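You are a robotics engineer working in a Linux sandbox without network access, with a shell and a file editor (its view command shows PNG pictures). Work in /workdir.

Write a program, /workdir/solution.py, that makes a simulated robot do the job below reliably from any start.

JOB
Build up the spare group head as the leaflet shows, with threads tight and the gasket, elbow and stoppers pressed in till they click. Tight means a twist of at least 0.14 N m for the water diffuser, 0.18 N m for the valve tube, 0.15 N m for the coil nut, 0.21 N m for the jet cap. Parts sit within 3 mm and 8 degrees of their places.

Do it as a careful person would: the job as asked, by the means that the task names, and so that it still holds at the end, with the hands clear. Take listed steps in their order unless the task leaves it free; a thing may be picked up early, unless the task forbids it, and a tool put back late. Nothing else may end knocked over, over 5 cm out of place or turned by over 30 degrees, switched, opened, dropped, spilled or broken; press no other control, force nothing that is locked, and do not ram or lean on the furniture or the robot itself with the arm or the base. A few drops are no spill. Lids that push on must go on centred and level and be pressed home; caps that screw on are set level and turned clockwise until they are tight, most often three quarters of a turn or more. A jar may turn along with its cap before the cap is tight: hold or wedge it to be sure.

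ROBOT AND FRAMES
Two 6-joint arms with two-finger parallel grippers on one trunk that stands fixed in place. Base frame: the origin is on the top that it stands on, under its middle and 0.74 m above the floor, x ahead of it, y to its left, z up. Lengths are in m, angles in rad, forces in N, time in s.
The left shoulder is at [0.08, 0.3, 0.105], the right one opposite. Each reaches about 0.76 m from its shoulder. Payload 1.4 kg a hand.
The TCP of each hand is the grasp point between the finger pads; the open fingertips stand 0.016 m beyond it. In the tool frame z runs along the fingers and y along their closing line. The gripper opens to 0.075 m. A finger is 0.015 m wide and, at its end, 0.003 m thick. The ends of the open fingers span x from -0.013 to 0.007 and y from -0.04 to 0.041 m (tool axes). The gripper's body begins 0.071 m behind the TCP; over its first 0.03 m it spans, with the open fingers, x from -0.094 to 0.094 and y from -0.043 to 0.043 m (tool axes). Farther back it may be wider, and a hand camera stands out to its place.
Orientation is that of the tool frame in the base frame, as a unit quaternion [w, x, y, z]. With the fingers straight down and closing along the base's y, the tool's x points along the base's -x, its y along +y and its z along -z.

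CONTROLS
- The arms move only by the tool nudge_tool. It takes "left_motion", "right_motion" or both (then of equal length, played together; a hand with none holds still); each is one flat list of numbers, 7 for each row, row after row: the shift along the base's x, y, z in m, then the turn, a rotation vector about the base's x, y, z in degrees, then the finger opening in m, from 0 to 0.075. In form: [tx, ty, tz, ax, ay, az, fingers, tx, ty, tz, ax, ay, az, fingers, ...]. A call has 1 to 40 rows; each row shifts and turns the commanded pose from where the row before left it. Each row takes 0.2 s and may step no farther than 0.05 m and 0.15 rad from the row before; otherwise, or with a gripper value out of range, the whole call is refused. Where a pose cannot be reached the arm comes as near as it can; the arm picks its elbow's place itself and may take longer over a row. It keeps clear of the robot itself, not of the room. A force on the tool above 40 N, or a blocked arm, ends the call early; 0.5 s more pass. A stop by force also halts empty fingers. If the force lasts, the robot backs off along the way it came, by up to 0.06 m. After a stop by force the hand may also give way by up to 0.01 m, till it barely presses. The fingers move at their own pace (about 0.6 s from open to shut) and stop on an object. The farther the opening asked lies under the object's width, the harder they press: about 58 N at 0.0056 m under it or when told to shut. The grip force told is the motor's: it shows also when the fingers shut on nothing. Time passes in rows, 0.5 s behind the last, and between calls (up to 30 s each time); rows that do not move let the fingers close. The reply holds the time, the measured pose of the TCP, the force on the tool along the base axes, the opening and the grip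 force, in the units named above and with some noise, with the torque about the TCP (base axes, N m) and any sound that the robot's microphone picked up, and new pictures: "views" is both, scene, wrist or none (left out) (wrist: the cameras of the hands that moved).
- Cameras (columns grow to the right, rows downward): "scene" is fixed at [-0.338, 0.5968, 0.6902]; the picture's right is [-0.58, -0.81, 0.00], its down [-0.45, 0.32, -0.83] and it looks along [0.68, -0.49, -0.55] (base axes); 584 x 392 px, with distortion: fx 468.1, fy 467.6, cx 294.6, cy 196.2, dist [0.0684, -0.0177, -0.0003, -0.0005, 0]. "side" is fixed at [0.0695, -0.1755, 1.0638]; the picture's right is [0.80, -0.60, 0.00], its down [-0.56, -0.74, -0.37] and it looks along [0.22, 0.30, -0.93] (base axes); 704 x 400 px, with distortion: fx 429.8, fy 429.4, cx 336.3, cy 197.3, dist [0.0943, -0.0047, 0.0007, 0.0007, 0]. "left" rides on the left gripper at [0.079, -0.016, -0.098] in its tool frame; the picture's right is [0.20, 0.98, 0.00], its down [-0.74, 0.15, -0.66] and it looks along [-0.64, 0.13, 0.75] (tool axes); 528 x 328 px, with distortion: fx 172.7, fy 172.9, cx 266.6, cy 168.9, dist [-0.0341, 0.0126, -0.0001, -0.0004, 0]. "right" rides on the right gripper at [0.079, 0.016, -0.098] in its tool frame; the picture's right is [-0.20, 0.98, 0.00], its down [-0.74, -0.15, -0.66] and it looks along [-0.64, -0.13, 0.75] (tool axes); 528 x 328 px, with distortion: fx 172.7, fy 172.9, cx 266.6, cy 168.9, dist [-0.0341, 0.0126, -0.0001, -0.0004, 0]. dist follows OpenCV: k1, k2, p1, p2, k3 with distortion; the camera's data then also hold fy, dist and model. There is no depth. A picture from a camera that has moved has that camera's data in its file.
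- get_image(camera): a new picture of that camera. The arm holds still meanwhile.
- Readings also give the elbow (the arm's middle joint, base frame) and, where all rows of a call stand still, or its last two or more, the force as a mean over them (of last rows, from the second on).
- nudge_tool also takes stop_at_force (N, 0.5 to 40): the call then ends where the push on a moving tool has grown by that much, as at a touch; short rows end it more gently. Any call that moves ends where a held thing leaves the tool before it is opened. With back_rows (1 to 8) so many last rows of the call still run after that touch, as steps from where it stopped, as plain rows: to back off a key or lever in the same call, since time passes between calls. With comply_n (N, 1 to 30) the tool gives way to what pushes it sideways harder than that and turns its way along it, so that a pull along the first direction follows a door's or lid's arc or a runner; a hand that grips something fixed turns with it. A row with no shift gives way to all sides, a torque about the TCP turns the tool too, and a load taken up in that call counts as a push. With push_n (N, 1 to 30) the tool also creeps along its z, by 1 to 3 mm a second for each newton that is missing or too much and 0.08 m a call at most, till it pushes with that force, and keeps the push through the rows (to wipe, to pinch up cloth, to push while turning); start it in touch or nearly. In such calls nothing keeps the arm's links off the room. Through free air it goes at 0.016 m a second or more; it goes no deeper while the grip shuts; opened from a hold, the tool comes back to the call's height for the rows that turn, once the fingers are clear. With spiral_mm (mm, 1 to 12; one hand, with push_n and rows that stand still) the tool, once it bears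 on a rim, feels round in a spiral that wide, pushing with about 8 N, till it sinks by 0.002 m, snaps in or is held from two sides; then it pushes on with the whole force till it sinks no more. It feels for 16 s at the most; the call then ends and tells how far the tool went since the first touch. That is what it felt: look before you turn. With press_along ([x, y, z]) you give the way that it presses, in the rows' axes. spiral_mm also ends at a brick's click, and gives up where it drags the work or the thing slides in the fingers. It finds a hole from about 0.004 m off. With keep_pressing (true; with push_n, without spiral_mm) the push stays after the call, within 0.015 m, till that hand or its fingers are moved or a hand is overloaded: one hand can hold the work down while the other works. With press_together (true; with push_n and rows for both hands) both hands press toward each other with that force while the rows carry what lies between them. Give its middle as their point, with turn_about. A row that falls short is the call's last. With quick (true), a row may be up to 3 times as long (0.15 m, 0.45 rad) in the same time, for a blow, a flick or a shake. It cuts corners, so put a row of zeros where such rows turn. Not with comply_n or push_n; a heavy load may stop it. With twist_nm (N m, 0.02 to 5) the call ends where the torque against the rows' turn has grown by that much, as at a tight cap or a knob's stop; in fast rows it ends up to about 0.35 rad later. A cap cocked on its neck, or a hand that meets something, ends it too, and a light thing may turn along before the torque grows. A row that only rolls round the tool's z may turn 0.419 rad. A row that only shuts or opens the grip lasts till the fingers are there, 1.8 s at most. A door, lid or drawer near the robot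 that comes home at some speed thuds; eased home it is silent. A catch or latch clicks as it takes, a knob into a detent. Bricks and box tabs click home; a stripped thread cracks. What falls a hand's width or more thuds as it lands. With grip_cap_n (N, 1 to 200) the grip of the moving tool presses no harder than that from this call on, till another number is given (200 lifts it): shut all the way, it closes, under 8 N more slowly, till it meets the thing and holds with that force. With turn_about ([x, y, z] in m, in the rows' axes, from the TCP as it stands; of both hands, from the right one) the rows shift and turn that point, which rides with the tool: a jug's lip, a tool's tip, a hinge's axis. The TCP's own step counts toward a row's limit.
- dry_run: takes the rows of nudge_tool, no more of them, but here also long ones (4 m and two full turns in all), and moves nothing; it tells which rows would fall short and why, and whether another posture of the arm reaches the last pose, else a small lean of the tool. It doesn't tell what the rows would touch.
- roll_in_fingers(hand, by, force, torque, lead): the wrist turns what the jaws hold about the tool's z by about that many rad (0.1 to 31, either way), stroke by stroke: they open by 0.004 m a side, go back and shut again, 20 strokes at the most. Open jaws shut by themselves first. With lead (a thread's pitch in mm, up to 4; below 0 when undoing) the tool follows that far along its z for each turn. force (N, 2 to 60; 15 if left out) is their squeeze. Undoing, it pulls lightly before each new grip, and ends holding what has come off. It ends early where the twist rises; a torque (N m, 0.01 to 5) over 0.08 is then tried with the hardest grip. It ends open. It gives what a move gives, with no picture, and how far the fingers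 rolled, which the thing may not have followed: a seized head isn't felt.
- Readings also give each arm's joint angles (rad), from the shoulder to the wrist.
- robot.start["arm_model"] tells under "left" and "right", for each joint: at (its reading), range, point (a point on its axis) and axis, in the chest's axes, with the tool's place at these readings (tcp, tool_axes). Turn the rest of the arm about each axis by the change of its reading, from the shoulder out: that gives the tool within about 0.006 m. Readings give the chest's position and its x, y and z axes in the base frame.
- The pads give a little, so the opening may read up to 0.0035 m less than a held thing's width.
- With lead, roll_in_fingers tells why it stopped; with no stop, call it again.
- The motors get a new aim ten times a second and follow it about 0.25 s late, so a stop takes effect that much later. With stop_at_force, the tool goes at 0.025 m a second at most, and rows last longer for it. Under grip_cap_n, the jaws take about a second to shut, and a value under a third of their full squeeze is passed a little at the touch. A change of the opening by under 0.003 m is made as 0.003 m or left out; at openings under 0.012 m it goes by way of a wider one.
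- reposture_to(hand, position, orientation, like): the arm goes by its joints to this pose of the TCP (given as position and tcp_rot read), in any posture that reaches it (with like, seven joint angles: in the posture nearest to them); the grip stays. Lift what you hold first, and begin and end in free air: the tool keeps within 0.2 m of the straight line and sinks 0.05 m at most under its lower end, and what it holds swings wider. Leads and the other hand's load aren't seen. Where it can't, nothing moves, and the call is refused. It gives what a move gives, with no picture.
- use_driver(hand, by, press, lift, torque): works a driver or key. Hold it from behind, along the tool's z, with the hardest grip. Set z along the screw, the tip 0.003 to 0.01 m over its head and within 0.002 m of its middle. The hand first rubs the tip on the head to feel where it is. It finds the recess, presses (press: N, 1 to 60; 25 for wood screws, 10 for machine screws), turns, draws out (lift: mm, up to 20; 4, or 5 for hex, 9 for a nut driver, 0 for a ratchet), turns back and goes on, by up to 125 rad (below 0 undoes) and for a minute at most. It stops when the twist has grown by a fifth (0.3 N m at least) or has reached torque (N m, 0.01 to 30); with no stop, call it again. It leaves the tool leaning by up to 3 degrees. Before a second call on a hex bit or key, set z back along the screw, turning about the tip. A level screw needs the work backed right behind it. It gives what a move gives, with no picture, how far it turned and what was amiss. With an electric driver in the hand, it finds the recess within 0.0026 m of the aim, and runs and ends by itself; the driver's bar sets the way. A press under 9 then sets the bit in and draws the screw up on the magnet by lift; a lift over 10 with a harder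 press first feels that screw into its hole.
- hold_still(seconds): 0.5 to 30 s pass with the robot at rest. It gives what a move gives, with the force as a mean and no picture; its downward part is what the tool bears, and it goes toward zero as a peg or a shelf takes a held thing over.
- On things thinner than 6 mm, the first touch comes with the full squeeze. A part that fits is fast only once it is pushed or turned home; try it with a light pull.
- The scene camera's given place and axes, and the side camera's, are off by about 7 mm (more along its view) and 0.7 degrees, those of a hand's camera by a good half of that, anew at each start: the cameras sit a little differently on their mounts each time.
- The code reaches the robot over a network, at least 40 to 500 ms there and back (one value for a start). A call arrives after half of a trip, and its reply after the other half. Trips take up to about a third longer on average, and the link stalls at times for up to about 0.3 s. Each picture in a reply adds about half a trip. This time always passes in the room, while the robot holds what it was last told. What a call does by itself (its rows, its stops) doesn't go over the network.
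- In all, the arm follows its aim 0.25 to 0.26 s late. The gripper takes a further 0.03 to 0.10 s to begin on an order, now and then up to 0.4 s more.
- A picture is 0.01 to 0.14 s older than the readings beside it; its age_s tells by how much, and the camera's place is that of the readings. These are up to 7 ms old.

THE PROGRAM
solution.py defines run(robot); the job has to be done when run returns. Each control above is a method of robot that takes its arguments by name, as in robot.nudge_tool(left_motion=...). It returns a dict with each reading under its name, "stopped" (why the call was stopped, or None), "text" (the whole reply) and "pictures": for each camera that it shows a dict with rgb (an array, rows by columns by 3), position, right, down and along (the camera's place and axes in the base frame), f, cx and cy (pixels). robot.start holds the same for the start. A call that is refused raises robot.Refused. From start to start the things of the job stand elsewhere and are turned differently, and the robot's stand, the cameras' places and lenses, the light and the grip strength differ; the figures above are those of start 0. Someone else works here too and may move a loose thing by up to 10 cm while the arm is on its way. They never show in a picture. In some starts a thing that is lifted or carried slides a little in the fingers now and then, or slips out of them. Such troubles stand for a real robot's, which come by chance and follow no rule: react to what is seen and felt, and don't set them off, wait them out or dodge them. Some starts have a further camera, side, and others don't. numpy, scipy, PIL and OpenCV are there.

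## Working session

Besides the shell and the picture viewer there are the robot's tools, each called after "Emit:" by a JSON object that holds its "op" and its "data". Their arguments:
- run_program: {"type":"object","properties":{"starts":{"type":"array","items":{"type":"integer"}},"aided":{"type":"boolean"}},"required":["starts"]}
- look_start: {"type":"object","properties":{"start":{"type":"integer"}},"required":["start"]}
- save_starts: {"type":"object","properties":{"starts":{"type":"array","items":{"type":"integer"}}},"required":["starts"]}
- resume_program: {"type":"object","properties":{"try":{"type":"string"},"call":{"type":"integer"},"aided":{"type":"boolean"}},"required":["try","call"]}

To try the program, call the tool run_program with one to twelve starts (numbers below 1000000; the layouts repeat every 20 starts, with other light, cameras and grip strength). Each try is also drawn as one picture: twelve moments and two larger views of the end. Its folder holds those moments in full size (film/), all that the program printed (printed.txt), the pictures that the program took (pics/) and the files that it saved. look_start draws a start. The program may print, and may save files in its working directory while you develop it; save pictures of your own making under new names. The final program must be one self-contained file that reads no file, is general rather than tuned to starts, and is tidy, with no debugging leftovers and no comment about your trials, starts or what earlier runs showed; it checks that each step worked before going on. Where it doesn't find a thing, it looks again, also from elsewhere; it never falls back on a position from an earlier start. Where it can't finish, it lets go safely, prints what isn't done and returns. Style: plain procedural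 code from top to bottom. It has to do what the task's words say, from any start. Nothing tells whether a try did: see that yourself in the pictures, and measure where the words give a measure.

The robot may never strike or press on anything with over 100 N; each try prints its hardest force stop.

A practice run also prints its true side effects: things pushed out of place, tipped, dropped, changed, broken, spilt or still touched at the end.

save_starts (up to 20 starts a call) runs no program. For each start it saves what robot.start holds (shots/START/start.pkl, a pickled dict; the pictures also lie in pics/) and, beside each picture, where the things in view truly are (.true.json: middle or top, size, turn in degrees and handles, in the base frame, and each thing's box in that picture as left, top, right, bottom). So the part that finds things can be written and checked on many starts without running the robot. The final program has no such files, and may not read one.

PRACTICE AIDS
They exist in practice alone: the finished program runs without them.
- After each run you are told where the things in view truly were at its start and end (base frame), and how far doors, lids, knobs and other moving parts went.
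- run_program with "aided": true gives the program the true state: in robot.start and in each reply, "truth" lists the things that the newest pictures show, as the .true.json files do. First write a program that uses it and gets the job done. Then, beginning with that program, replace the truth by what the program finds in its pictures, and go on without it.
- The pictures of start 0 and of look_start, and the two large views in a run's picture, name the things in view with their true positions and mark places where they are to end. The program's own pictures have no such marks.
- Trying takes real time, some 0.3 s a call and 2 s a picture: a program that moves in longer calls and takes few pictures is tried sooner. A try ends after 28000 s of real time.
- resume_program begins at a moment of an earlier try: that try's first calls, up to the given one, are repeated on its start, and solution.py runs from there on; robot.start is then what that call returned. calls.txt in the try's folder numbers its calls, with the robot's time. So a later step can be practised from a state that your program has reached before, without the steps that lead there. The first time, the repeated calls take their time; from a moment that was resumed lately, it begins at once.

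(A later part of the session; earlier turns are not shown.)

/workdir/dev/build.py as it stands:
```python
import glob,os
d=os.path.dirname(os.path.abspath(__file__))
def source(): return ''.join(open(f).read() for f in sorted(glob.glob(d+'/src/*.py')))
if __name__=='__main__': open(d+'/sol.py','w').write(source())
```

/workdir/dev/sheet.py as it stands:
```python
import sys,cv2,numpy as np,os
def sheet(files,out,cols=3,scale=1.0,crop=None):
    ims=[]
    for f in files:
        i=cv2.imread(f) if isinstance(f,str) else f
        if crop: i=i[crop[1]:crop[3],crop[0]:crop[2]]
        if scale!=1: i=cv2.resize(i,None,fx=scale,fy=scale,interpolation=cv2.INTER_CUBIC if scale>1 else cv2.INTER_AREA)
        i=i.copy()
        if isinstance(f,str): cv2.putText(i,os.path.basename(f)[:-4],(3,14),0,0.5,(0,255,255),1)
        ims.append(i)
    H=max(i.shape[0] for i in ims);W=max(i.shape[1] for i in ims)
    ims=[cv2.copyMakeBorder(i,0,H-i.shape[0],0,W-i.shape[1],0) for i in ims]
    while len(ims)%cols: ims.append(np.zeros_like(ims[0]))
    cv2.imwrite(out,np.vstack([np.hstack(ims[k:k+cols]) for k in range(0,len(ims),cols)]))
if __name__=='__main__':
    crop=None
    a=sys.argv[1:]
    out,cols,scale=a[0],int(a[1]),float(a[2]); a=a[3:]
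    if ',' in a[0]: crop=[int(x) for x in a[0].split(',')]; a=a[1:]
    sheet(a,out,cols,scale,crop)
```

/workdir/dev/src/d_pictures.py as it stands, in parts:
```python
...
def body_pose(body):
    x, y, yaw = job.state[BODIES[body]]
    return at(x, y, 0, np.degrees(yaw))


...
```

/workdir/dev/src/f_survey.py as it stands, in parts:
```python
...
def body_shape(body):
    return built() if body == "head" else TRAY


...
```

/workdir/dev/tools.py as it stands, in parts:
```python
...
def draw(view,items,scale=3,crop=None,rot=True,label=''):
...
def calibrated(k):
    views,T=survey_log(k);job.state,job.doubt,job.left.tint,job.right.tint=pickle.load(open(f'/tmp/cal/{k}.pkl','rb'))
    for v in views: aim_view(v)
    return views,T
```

```bash
cd /workdir; cat dev/src/g_handling.py; cat dev/tools.py; cat dev/t16.py; cat dev/both.sh; cat solution.py
```

```text
# ---------------------------------------------------------------- handling

def grips(how, lean):
    """The tool's poses, in the part's frame, in which it may hold the part."""
    headings = np.arange(0, 360, 10)
    if how.turn:
        headings = np.arange(0, 360, how.turn) + (90 if how.turn != 90 else 0)
    if how.turn == 180:
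        headings = np.add.outer(headings, span(40, 10)).ravel()
    return np.array([posture([0, 0, how.hold], heading, lean) @ at(0, aside, how.depth - TIP)
                     for heading in headings for aside in {how.aside, -how.aside}])


def plan_carry(hand, part, how, seat, rise):
    """The least awkward way for this hand to take the part to the seat: its cost, the grip and the seat's pose."""
    best, width = (np.inf, None, None), min(75, how.width + 9)
    yaws = [0] if how.keyed else np.arange(0, 360, 10)
    for lean in (0, 5, 10, 15, 20, 25, 30, 35, 40, -10, -20):
        holds = grips(how, lean)
        pick = strain(hand, part.pose @ holds, width, 30) + abs(lean) / 4
        for index in range(len(holds)) if how.keyed else [pick.argmin()]:
            seats = np.array([seat @ at(yaw=yaw) for yaw in yaws])
            cost = pick[index] + strain(hand, at(z=how.drop + 4) @ seats @ holds[index], how.width + 5, rise - how.drop)
            if cost.min() < best[0]:
                best = cost.min(), holds[index], seats[cost.argmin()]
    return best


def others(*without):
    return [(SHAPES[part.name], part.pose) for part in job.parts
            if part.pose is not None and not any(part is other for other in without)]


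def refit(views, part, sigma):
    """Lays a part that stands at a known height on the pictures."""
    shape, turns = SHAPES[part.name], any(solid.corners is not None for solid in SHAPES[part.name])
    guess = seek(views, shape, part.pose, span(2 * sigma, 0.8), span(2 * sigma, 0.8))
    return fit(views, shape, part.pose, spread(sigma, sigma, 0.5, 0.3, 0.3, 5 if turns else 0.01), start=guess)


def pick_up(hand, part, how, hold):
    width = min(75, how.width + 12)
    travel(hand, raised(part.pose @ hold, 40), width)
    for height, sigma in ((40, 3), (SHAPES[part.name][0].high * 0 + 14, 1.5)):
        settle(hand, raised(part.pose @ hold, height), 1)
        view = look(hand)
        found = refit([view], part, sigma)
        DEBUG(view, part, found, 'pick')
        part.pose = at(*found.pose[:2, 3], part.pose[2, 3], yaw_of(found.pose))
    settle(hand, raised(part.pose @ hold, 14), 0.6)
    correct(hand, part.pose @ hold, 5)
    settle(hand, part.pose @ hold, 0.7)
    view = look(hand)
    found = refit([view], part, 0.7)
    DEBUG(view, part, found, 'low')
    part.grip = inv(view.tool) @ found.pose
    part.grip[1, 3] = inv(hold)[1, 3]
    play(hand, [], 0, rest=6, grip_cap_n=how.squeeze)
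    note('  gripped', job.robot.n, opening(hand), job.reply[hand.name+'_grasp_force'])
    hand.held = part
    move(hand, raised(where(hand), 35), pace=10)
    see_load(hand, look(hand))


def see_load(hand, view):
    part = hand.held
    guess = part.grip.copy()
    found = fit([view], SHAPES[part.name], view.tool @ guess, spread(1, 1, 0.5, 1, 1, 1))
    DEBUG(view, part, found, 'held')
    part.grip = inv(view.tool) @ found.pose


def built():
    return HEAD


def line_up(hand, seat):
    """Brings the held part over its seat, which is given in the head's frame. Returns the tool's goal."""
    for _ in range(2):
        view = look(hand)
        view.blockers = [(SHAPES[hand.held.name], view.tool @ hand.held.grip)] + others(hand.held)
        head = observe(view, "head", HEAD, least=0.2)
        view.blockers = []
        see_load(hand, view)
        goal = head @ seat @ inv(hand.held.grip)
        settle(hand, goal, 0.4)
    return goal


def lag(hand):
    return read_pose(hand)[2, 3] - hand.aim[2, 3]


def lower(hand, goal, stage=4):
    """Goes down to the goal by stages. Returns how far above it the tool was stopped."""
    slack = lag(hand)
    while True:
        gap = where(hand)[2, 3] - goal[2, 3]
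        if gap < 0.7 or lag(hand) - slack > 6:
            return gap
        correct(hand, raised(goal, max(gap - stage, 0)), 2)
        note('  low', job.robot.n, (where(hand)[:3,3]-goal[:3,3]).round(1), 'lag %.1f'%(lag(hand)-slack), force(hand), true_local(hand.held.name))


def feel_in(hand, goal, push):
    play(hand, [], rest=2, push_n=push, spiral_mm=3, press_along=[0, 0, -1])
    note('  felt', job.robot.n, (where(hand)[:3,3]-goal[:3,3]).round(1), force(hand), true_local(hand.held.name), job.reply['clock'])
    return where(hand)[2, 3] - goal[2, 3]


def sweep(hand, how, place, width):
    """The pose from which the tool can turn a part at this place farthest clockwise, and how far."""
    best = 0, None
    for lean in (0, 10, 20):
        poses = np.array([at(*place) @ posture([0, 0, how.hold], -heading, lean) @ at(z=how.depth - TIP)
                          for heading in range(0, 360, 5)])
        roll = np.degrees(solve_arm(hand, poses)[:, 5])
        free = np.isfinite(strain(hand, at(z=3) @ poses, width, 0)) & (np.abs(roll) < 110)
        for first in np.flatnonzero(free):
            stroke = 5 * (np.roll(free, -first).argmin() - 1)
            best = max(best, (stroke, poses[first]), key=lambda choice: choice[0])
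        if best[0] >= 60:
            break
    return best


def turning(hand, place, angles):
    """The commanded poses that turn the tool clockwise about an upright axis."""
    pivot = moved(read_pose(hand) @ inv(where(hand)), place) + hand.aim[:3, 3] - read_pose(hand)[:3, 3]
    upright = (read_pose(hand) @ inv(where(hand)))[:3, 2]
    return [at(*pivot) @ frame(rotation(-np.radians(angle) * upright), 0) @ at(*-pivot) @ hand.aim for angle in angles]


def tighten(hand, place, torque):
    """Turns on in small steps as long as the part resists. Tells whether it reached the torque."""
    felt = [0]
    for count in range(14):
        felt.append(play(hand, turning(hand, place, [2.5]), rest=1)[hand.name + "_wrist_torque"][2])
        note('felt', felt[-1])
        if min(felt[-2:]) > torque:
            return True
        if count > 3 and max(felt[-2:]) < 0.2:
            break
    return False


def screw(hand, part, how):
    """Turns a part that sits on its thread clockwise, stroke by stroke, until it is tight."""
    width, turned = how.width + 12, 0
    map_room(part)
    while turned < 1700:
        place = part.pose[:3, 3] - [0, 0, min(turned, 1080) / 360 * 1.25]
        stroke, start = sweep(hand, how, place, width)
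        if stroke < 20:
            raise Trouble("no room to turn the %s" % part.name)
        move(hand, start, width=width, pace=40, roll=22)
        settle(hand, start, 1)
        play(hand, [], 0, rest=5, grip_cap_n=200)
        first = yaw_of(where(hand))
        fast = np.clip(880 - turned, 0, stroke) // 20 * 20
        angles = np.r_[np.arange(20, fast + 1, 20), np.arange(fast + 8, stroke + 1, 8)]
        reply = play(hand, [raised(pose, -1.5) for pose in turning(hand, place, angles)], twist_nm=0.2)
        note('stroke',job.robot.n,turned,stroke,where(hand)[:3,3].round(1),opening(hand),job.reply[hand.name+'_wrist_torque'],true_local(part.name))
        tight = reply["stopped"] and tighten(hand, place, how.torque + 0.22)
        turned += max(20, (first - yaw_of(where(hand)) + 60) % 360 - 60)
        play(hand, [], width, rest=2)
        if tight:
            return turned
    raise Trouble("the %s did not come tight" % part.name)


def press(hand, part, how, seat):
    """Pushes a part that lies on its seat home with the fingertips."""
    top = max(solid.high for solid in SHAPES[part.name])
    map_room(part)
    poses = np.array([seat @ posture([0, 0, top], heading) @ at(z=-TIP) for heading in range(0, 360, 10)])
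    goal = poses[strain(hand, at(z=12) @ poses, how.press, 20).argmin()]
    travel(hand, raised(goal, 25), how.press)
    settle(hand, raised(goal, 10))
    for _ in range(20):
        reply = play(hand, [raised(hand.aim, -2.5), raised(hand.aim, -5)])
        note('  press', job.robot.n, (where(hand)[:3,3]-goal[:3,3]).round(1), force(hand), true_local(part.name))
        if "snap" in reply["text"] or "click" in reply["text"] or force(hand)[2] > 35:
            break
    move(hand, raised(goal, 25))

import sys,os,pickle,json,glob,copy
sys.path.insert(0,'/workdir/dev')
import build
for _f in sorted(glob.glob('/workdir/dev/src/*.py')): exec(compile(open(_f).read(),_f,'exec'),globals())
from sheet import sheet
np.set_printoptions(precision=2,suppress=True,linewidth=170)
def load(fn):
    out=[];f=open(fn,'rb')
    while True:
        try: out.append(pickle.load(f))
        except EOFError: return out
def offline(start):
    job.reply=dict(start);start_calibration();job.left,job.right=new_hand('left',0),new_hand('right',1)
def view_of(r,h):
    job.reply={**job.reply,**r};return new_view(getattr(job,h),r)
def draw(view,items,scale=3,crop=None,rot=True,label=''):
    im=np.clip(view.image[...,::-1],0,255).astype('u1');x0=y0=0
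    if crop is not None:
        x0,y0,x1,y1=[int(v) for v in crop];x0,y0=int(np.clip(x0,-300,528)),int(np.clip(y0,-300,328));x1,y1=x0+int(crop[2]-crop[0]),y0+int(crop[3]-crop[1])
        im=cv2.copyMakeBorder(im,400,400,400,400,0)[y0+400:y1+400,x0+400:x1+400]
    im=cv2.resize(im,None,fx=scale,fy=scale,interpolation=cv2.INTER_CUBIC)
    for k,it in enumerate(items):
        if isinstance(it,tuple):
            uv=project(view,moved(it[1],outline(view,it[0],it[1],2.5)[:,:3]));uv=uv[nearest(view.free,uv)]
        else: uv=it
        for u in uv:
            if np.abs(u).max()<2500: cv2.circle(im,tuple((((u-[x0,y0]+.5)*scale-.5)*16).astype(int)),12,[(255,0,255),(0,0,255),(0,255,255),(255,255,0)][k%4],-1,cv2.LINE_AA,4)
    if rot: im=cv2.rotate(im,cv2.ROTATE_180)
    if label: cv2.putText(im,label,(2,12),0,.45,(0,255,255),1)
    return im
def around(view,items,point,half=30,size=240,label=''):
    u=project(view,np.array(point,float));return draw(view,items,size/(2*half),(u[0]-half,u[1]-half,u[0]+half,u[1]+half),label=label)
class Logged:
    """Passes calls to the robot and keeps them in log.pkl."""
    def __init__(s,robot,first=0): s.r=robot;s.n=first;s.Refused=robot.Refused;s.start=robot.start;s.put('start',{},robot.start)
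    def put(s,name,kw,r):
        r={**r,'pictures':{k:v for k,v in r.get('pictures',{}).items() if name!='start' or k in('left','right')}}
        with open('log.pkl','ab') as f: pickle.dump((s.n,name,kw,r),f)
    def __getattr__(s,name):
        def call(**kw):
            snap(s.n);r=getattr(s.r,name)(**kw);s.n+=1;s.put(name,kw,r)
            for h in(job.left,job.right): h.last_aim=h.aim;h.last_width=h.width
            t=extra_text(r)
            if t: note(f'  #{s.n} {name}:',t)
            return r
        return call
def extra_text(r): return ' | '.join(l for l in r['text'].split('\n') if not l.startswith(('clock','left_','right_','chest','left joints','right joints','truth','stops so far')))
def note(*a):
    if not hasattr(job,'robot'): return print(*a)
    with open('notes.txt','a') as f: print(*a,file=f)
def checkpoint(name):
    d={k:v for k,v in vars(job).items() if k not in('robot','views')};d['reply']={k:v for k,v in job.reply.items() if k!='pictures'}
    pickle.dump((job.robot.n,d),open(f'cp_{name}.pkl','wb'));note('CHECKPOINT',name,'call',job.robot.n)
def restore(robot,path):
    n,d=pickle.load(open('/workdir/runs/'+path,'rb'));vars(job).update(d);job.robot=Logged(robot,n);job.reply={**job.reply,**robot.start}
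def truth(name,r=None):
    t=(r or job.reply).get('truth');t=t.get('things',t) if isinstance(t,dict) else t
    return [x for x in t or [] if x['name']==name]
def show(hand,tag=''):
    W=where(hand);e=untwist(read_pose(hand)@inv(hand.aim))[3:]
    note(f'#{job.robot.n}',tag,hand.name[0],W[:3,3].round(1),'lag',(read_pose(hand)[:3,3]-hand.aim[:3,3]).round(1),np.degrees(e).round(1),'F',force(hand),'M',job.reply[hand.name+'_wrist_torque'],'w',round(opening(hand),1),job.reply[hand.name+'_grasp_force'])
def save(im,name): cv2.imwrite(name+'.png',im)
DBG=[]
def DEBUG(view,part,found,tag):
    t=truth(part.name);P=found.pose;c=moved(P,[0,0,max(s.high for s in SHAPES[part.name])/2])
    if t: t=min(t,key=lambda t:norm(1000*np.array(t['centre'])-c))
    note(f'  {tag} m{found.match:.2f} n{found.count:.0f}',*(['err',(c-1000*np.array(t['centre'])).round(1),'yaw %.0f tilt %.1f/%d'%(wrap(yaw_of(P)-t['yaw']),tilt_of(P),t['tilt'])] if t else []))
    half=max(s.radius for s in SHAPES[part.name])*1.5+18
    DBG.append(around(view,[(SHAPES[part.name],P)],c,half,260,f'{job.robot.n} {tag} {found.match:.2f}'))
def flush(cols=6):
    snap(job.robot.n)
    if DBG: sheet(DBG,'dbg.png',cols)
def true_local(name,r=None):
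    H=truth('spare group head',r) or [job.true_head];job.true_head=H=H[0];H=at(1000*H['centre'][0],1000*H['centre'][1],0,H['yaw'])
    return ' '.join('<%.1f %.1f z%d-%d y%d t%d>'%(*moved(inv(H),1000*np.array(t['centre']))[:2],*np.round(1000*np.array(t['foot_top_z'])),round(wrap(t['yaw']-yaw_of(H))),t['tilt']) for t in truth(name,r))
def true_parts(things):
    out=[]
    for t in things:
        if t['name'] in SHAPES:
            P=at(1000*t['centre'][0],1000*t['centre'][1],1000*t['foot_top_z'][0],t['yaw'])
            P=P@at(y={'solenoid coil':5,'drain elbow':-6.5}.get(t['name'],0));out.append(SimpleNamespace(name=t['name'],pose=P))
    return out
def part_named(name,k=0): return [p for p in job.parts if p.name==name][k]

def snap(n):
    d={k:v for k,v in vars(job).items() if k not in('robot','views','heights','ground')};d['reply']={k:v for k,v in job.reply.items() if k!='pictures'}
    with open('snaps.pkl','ab') as f: pickle.dump((n,d),f)
    if hasattr(job,'ground') and not os.path.exists('ground.pkl'): pickle.dump(job.ground,open('ground.pkl','wb'))
def resume(robot,run,n):
    """State just before call n+1 of that run."""
    run=glob.glob('/workdir/runs/%03d_*'%run)[0];d=dict(load(run+'/snaps.pkl'))[n];vars(job).update(d)
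    if os.path.exists(run+'/ground.pkl'): job.ground=pickle.load(open(run+'/ground.pkl','rb'))
    for h in(job.left,job.right):
        h.aim,h.width=getattr(h,'last_aim',h.aim),getattr(h,'last_width',h.width)
        if job.reply.get('stopped'): h.aim=read_pose(h)
    if robot: job.robot=Logged(robot,n);job.reply={**job.reply,**robot.start}
    return job.left,job.right

def cheat_find(part):
    t=[p for p in true_parts(truth(part.name))];t=min(t,key=lambda p:norm(p.pose[:3,3]-part.pose[:3,3]));part.pose=t.pose
def take(hand,k):
    name,how=LEAFLET[k];part=part_named(name,k==15);up=how.entry-how.seat[2,3]+3
    for attempt in range(3):
        try:
            map_room(part);cost,hold,seat=plan_carry(hand,part,how,body_pose('head')@how.seat,up+10)
            note(name,'cost %.1f lean %.0f'%(cost,180-tilt_of(hold)))
            pick_up(hand,part,how,hold)
            travel(hand,raised(seat,up+15)@inv(part.grip));move(hand,raised(seat,up)@inv(part.grip),pace=8)
            goal=line_up(hand,raised(inv(body_pose('head'))@seat,up));note('over',job.robot.n,true_local(name))
            return part,how,raised(goal,-up)
        except Trouble as t:
            note('TROUBLE',t);hand.held=None;look(hand,raised(where(hand),25),width=60);cheat_find(part)
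def release(hand,part,how,rise=35):
    part.pose=where(hand)@part.grip
    play(hand,[],min(75,opening(hand)+7),rest=3);hand.held=None;note('open',true_local(part.name))
    v=look(hand,raised(where(hand),rise),pace=10);note('left',job.robot.n,true_local(part.name));DBG.append(around(v,[],part.pose[:3,3],45,260,'left'))

def seat_of(k): return body_pose('head')@LEAFLET[k][1].seat
def do(h,k,deeper=3,stage=3):
    part,how,goal=take(h,k)
    note('gap',lower(h,raised(goal,how.drop-deeper),stage),job.robot.n)
    if how.torque:
        part.pose=where(h)@part.grip;h.held=None;play(h,[],how.width+10,rest=3);note('open',true_local(part.name))
        note('turned',screw(h,part,how));v=look(h,raised(where(h),35),pace=10);DBG.append(around(v,[],part.pose[:3,3],45,260,'left'));note('DONE',job.robot.n,true_local(part.name))
    else: release(h,part,how)
    part.pose=seat_of(k)
def park(h): travel(h,polar(h,240,45*h.side,170,10))

def survey_log(k):
    """Start, views and true things of a logged survey."""
    log=load((glob.glob('/workdir/runs/03[12]_start%d/log.pkl'%k))[0]);start=log[0][3];offline(start);views=[];T={}
    for n,nm,kw,r in log:
        job.reply={**job.reply,**r}
        for h in('left','right'):
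            if h in r['pictures']: views.append(new_view(getattr(job,h),r))
        t=r.get('truth') or [];t=t.get('things',t) if isinstance(t,dict) else t
        for x in t: T[x['name'],tuple(np.round(x['centre'],2))]=x
    return views,list(T.values())
def VERBOSE(*a): pass
def true_head(T):
    H=[t for t in T if t['name']=='spare group head'][0];return at(1000*H['centre'][0],1000*H['centre'][1],0,H['yaw'])
def calibrated(k):
    views,T=survey_log(k);job.state,job.doubt,job.left.tint,job.right.tint=pickle.load(open(f'/tmp/cal/{k}.pkl','rb'))
    for v in views: aim_view(v)
    return views,T
import sys; sys.path.insert(0,'/workdir/dev')
import tools,time
from tools import *
os.makedirs('/tmp/cal',exist_ok=True)
for k in map(int,sys.argv[1:]):
    views,T=survey_log(k);t0=time.process_time();out=[]
    def V(view,body,found,ok):
        ch=untwist(inv(body_pose(body))@found.pose)
        out.append((body[0],[v is view for v in views].index(True),int(100*found.match),ok,norm(ch[:3])))
    tools.VERBOSE=V
    for h in(job.left,job.right):
        own=[v for v in views if v.hand is h];calibrate_mount(h,own[1:6])
        for v in own: aim_view(v)
        learn_tint(h,own)
    seen=find_bodies(views,BODIES)
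    e=inv(true_head(T))@body_pose('head')
    res=[]
    for b in BODIES:
        for v in views:
            aim_view(v)
            if in_sight(v,b)>.25:
                f=fit([v],body_shape(b),body_pose(b),spread(3,3,3,1,1,1));d=(inv(v.camera)@f.pose)[:3,3],(inv(v.camera)@body_pose(b))[:3,3];res.append(norm(d[0]-d[1]))
    print(k,'t%.0f'%(time.process_time()-t0),len(seen),'head err',e[:2,3].round(1),'%.1f'%yaw_of(e),*[np.r_[body_pose(b)[:2,3],yaw_of(body_pose(b))].round() for b in list(BODIES)[1:]],'res %.1f/%.1f'%(np.median(res),max(res)),['%s%d:%d'%o[:3] for o in out if not o[3]],flush=True)
    pickle.dump((job.state,job.doubt,job.left.tint,job.right.tint),open(f'/tmp/cal/{k}.pkl','wb'))
#!/bin/bash
export OMP_NUM_THREADS=1; cd /workdir; python dev/$1 0 1 2 3 4 5 6 7 8 9 > /tmp/o1 2>&1 & python dev/$1 10 11 12 13 14 15 16 17 18 19 > /tmp/o2 2>&1; wait; cat /tmp/o1 /tmp/o2
import sys; sys.path.insert(0,'/workdir/dev')
from tools import *
SURVEY=[(300,300,140,0,0,75),(270,460,150,0,0,75),(250,480,150,70,0,75),(245,330,140,20,0,30),(300,360,130,-85,0,75),(290,170,130,-100,0,75),(270,140,140,0,0,75),(230,100,110,-40,25,30),(200,100,130,20,0,75),(290,260,160,40,15,75)]
def run(robot):
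    offline(robot.start);job.robot=Logged(robot)
    import time;note('t0',time.time())
    for h in(job.left,job.right):
        for x,y,z,hd,lean,w in SURVEY: look(h,posture([x,h.side*y,z],h.side*hd,lean),width=w,pace=45)
        move(h,polar(h,240,45*h.side,170,10),pace=45)
    note('t1',time.time(),job.reply['clock'])
```

```bash
cd /workdir; time dev/both.sh t16.py; cat dev/t17.py; nproc; free -m
```

```text
0 t10 3 head err [-1.3 -1. ] -0.2 [303. 376.  -0.] [ 300. -196.    0.] res 1.6/3.2 []
1 t11 3 head err [-4.8 -1. ] 0.4 [292. 282.   0.] [ 297. -295.    0.] res 1.4/3.4 ['l6:63']
2 t10 3 head err [ 1.2 -6.4] -0.5 [301. 318.   3.] [ 303. -252.   -0.] res 2.0/4.6 ['l3:49']
3 t9 3 head err [9.4 1.8] -0.5 [290. 328.  -0.] [ 292. -246.    0.] res 1.5/3.5 []
4 t11 3 head err [ 5.9 -8. ] -1.8 [319. 418.  -2.] [ 300. -153.   -2.] res 1.6/3.4 []
5 t11 3 head err [-5.6  0.2] 0.5 [245. 275.   0.] [ 246. -296.    0.] res 1.5/3.4 []
6 t10 3 head err [-5.4  7.7] 1.5 [239. 281.   1.] [ 246. -293.    1.] res 1.3/2.7 ['h19:25', 'h20:29', 'h18:22']
7 t11 3 head err [-5.5  1. ] 0.2 [303. 331.  -0.] [ 304. -250.   -0.] res 1.3/4.0 ['h20:34', 'h18:27', 'h17:40']
8 t12 3 head err [-3.4  0.7] 0.5 [297. 428.   1.] [ 302. -144.    0.] res 1.6/3.5 []
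9 t11 3 head err [-2.4 -5.4] -2.0 [308. 419.  -2.] [ 292. -153.   -2.] res 1.7/3.7 []
10 t10 3 head err [-3.   9.3] 0.9 [286. 331.   3.] [ 296. -240.    1.] res 1.5/3.8 []
11 t10 3 head err [3.2 3.2] 0.5 [302. 379.   0.] [ 295. -190.   -1.] res 1.5/3.4 ['h19:12']
12 t11 3 head err [ -5.1 -15.3] -0.2 [ 289.  467. -181.] [ 312. -153. -180.] res 1.3/4.4 ['r17:64', 'r16:25', 'l11:27']
13 t10 3 head err [ 0.1 -5.7] 0.4 [291. 326.   5.] [ 305. -244.    1.] res 1.7/4.9 ['h20:49']
14 t10 3 head err [ 2.4 -3.2] 1.0 [294. 329.   1.] [ 305. -242.    1.] res 1.5/5.7 []
15 t11 3 head err [ 3.5 -0. ] -0.5 [305. 327.  -1.] [ 299. -251.   -1.] res 1.9/3.9 ['h20:23']
16 t10 3 head err [-0.9 -0.4] -0.2 [304. 325.  -0.] [ 300. -251.   -1.] res 1.4/5.3 ['r18:52']
17 t10 3 head err [-7.8  1.2] 0.1 [319. 232.   1.] [ 288. -347.    0.] res 1.7/4.3 ['h19:28', 'h10:27', 'h9:24', 'h18:24', 'h8:21', 'h7:26']
18 t11 3 head err [ 1.8 -2.3] 0.4 [298. 326.   0.] [ 293. -250. -180.] res 1.7/4.1 ['h19:24']
19 t10 3 head err [ 4.1 -0.1] 0.7 [293. 369.   4.] [ 289. -199.   -1.] res 1.6/2.7 ['h19:24']
import sys; sys.path.insert(0,'/workdir/dev')
from tools import *
ims=[]
views,T=calibrated(0)
B=[prism(rounded_box(93.8,113.9,10),0,15.3,'b')]
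for i,b,c in((5,'left tray',(-90,-110,8)),(6,'left tray',(-90,110,8)),(8,'left tray',(-90,-110,8)),(17,'right tray',(90,110,8)),(18,'right tray',(-90,110,8)),(12,'right tray',(90,-110,8))):
    v=views[i];f=fit([v],TRAY,body_pose(b),spread(3,3,3,1,1,1));ims.append(around(v,[(TRAY,f.pose),(B,f.pose)],moved(f.pose,c),45,450))
sheet(ims,'/tmp/a.png',3)
2
               total        used        free      shared  buff/cache   available
Mem:            3984         355        3259          13         595        3629
Swap:              0           0           0
real	1m52.531s
user	3m35.681s
sys	0m0.770s
```

View /workdir/start0/pics/000_side.png

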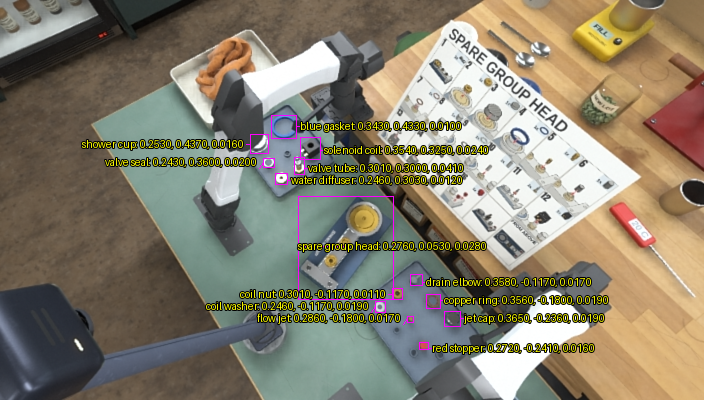

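```bash
cd /workdir; cat > dev/t18.py <<'EOF'
import sys; sys.path.insert(0,'/workdir/dev')
from tools import *
ims=[]
for k,idx in((17,(7,8,9,19)),(6,(18,19)),(12,(16,17,11))):
    views,T=calibrated(k)
    for i in idx:
        v=views[i];ims.append(draw(v,[(body_shape(b),body_pose(b)) for b in BODIES],1.25,label=f'{k}:{i}'))
sheet(ims,'/tmp/a.png',3)
EOF
python dev/t18.py
```

```text
(no output)
```

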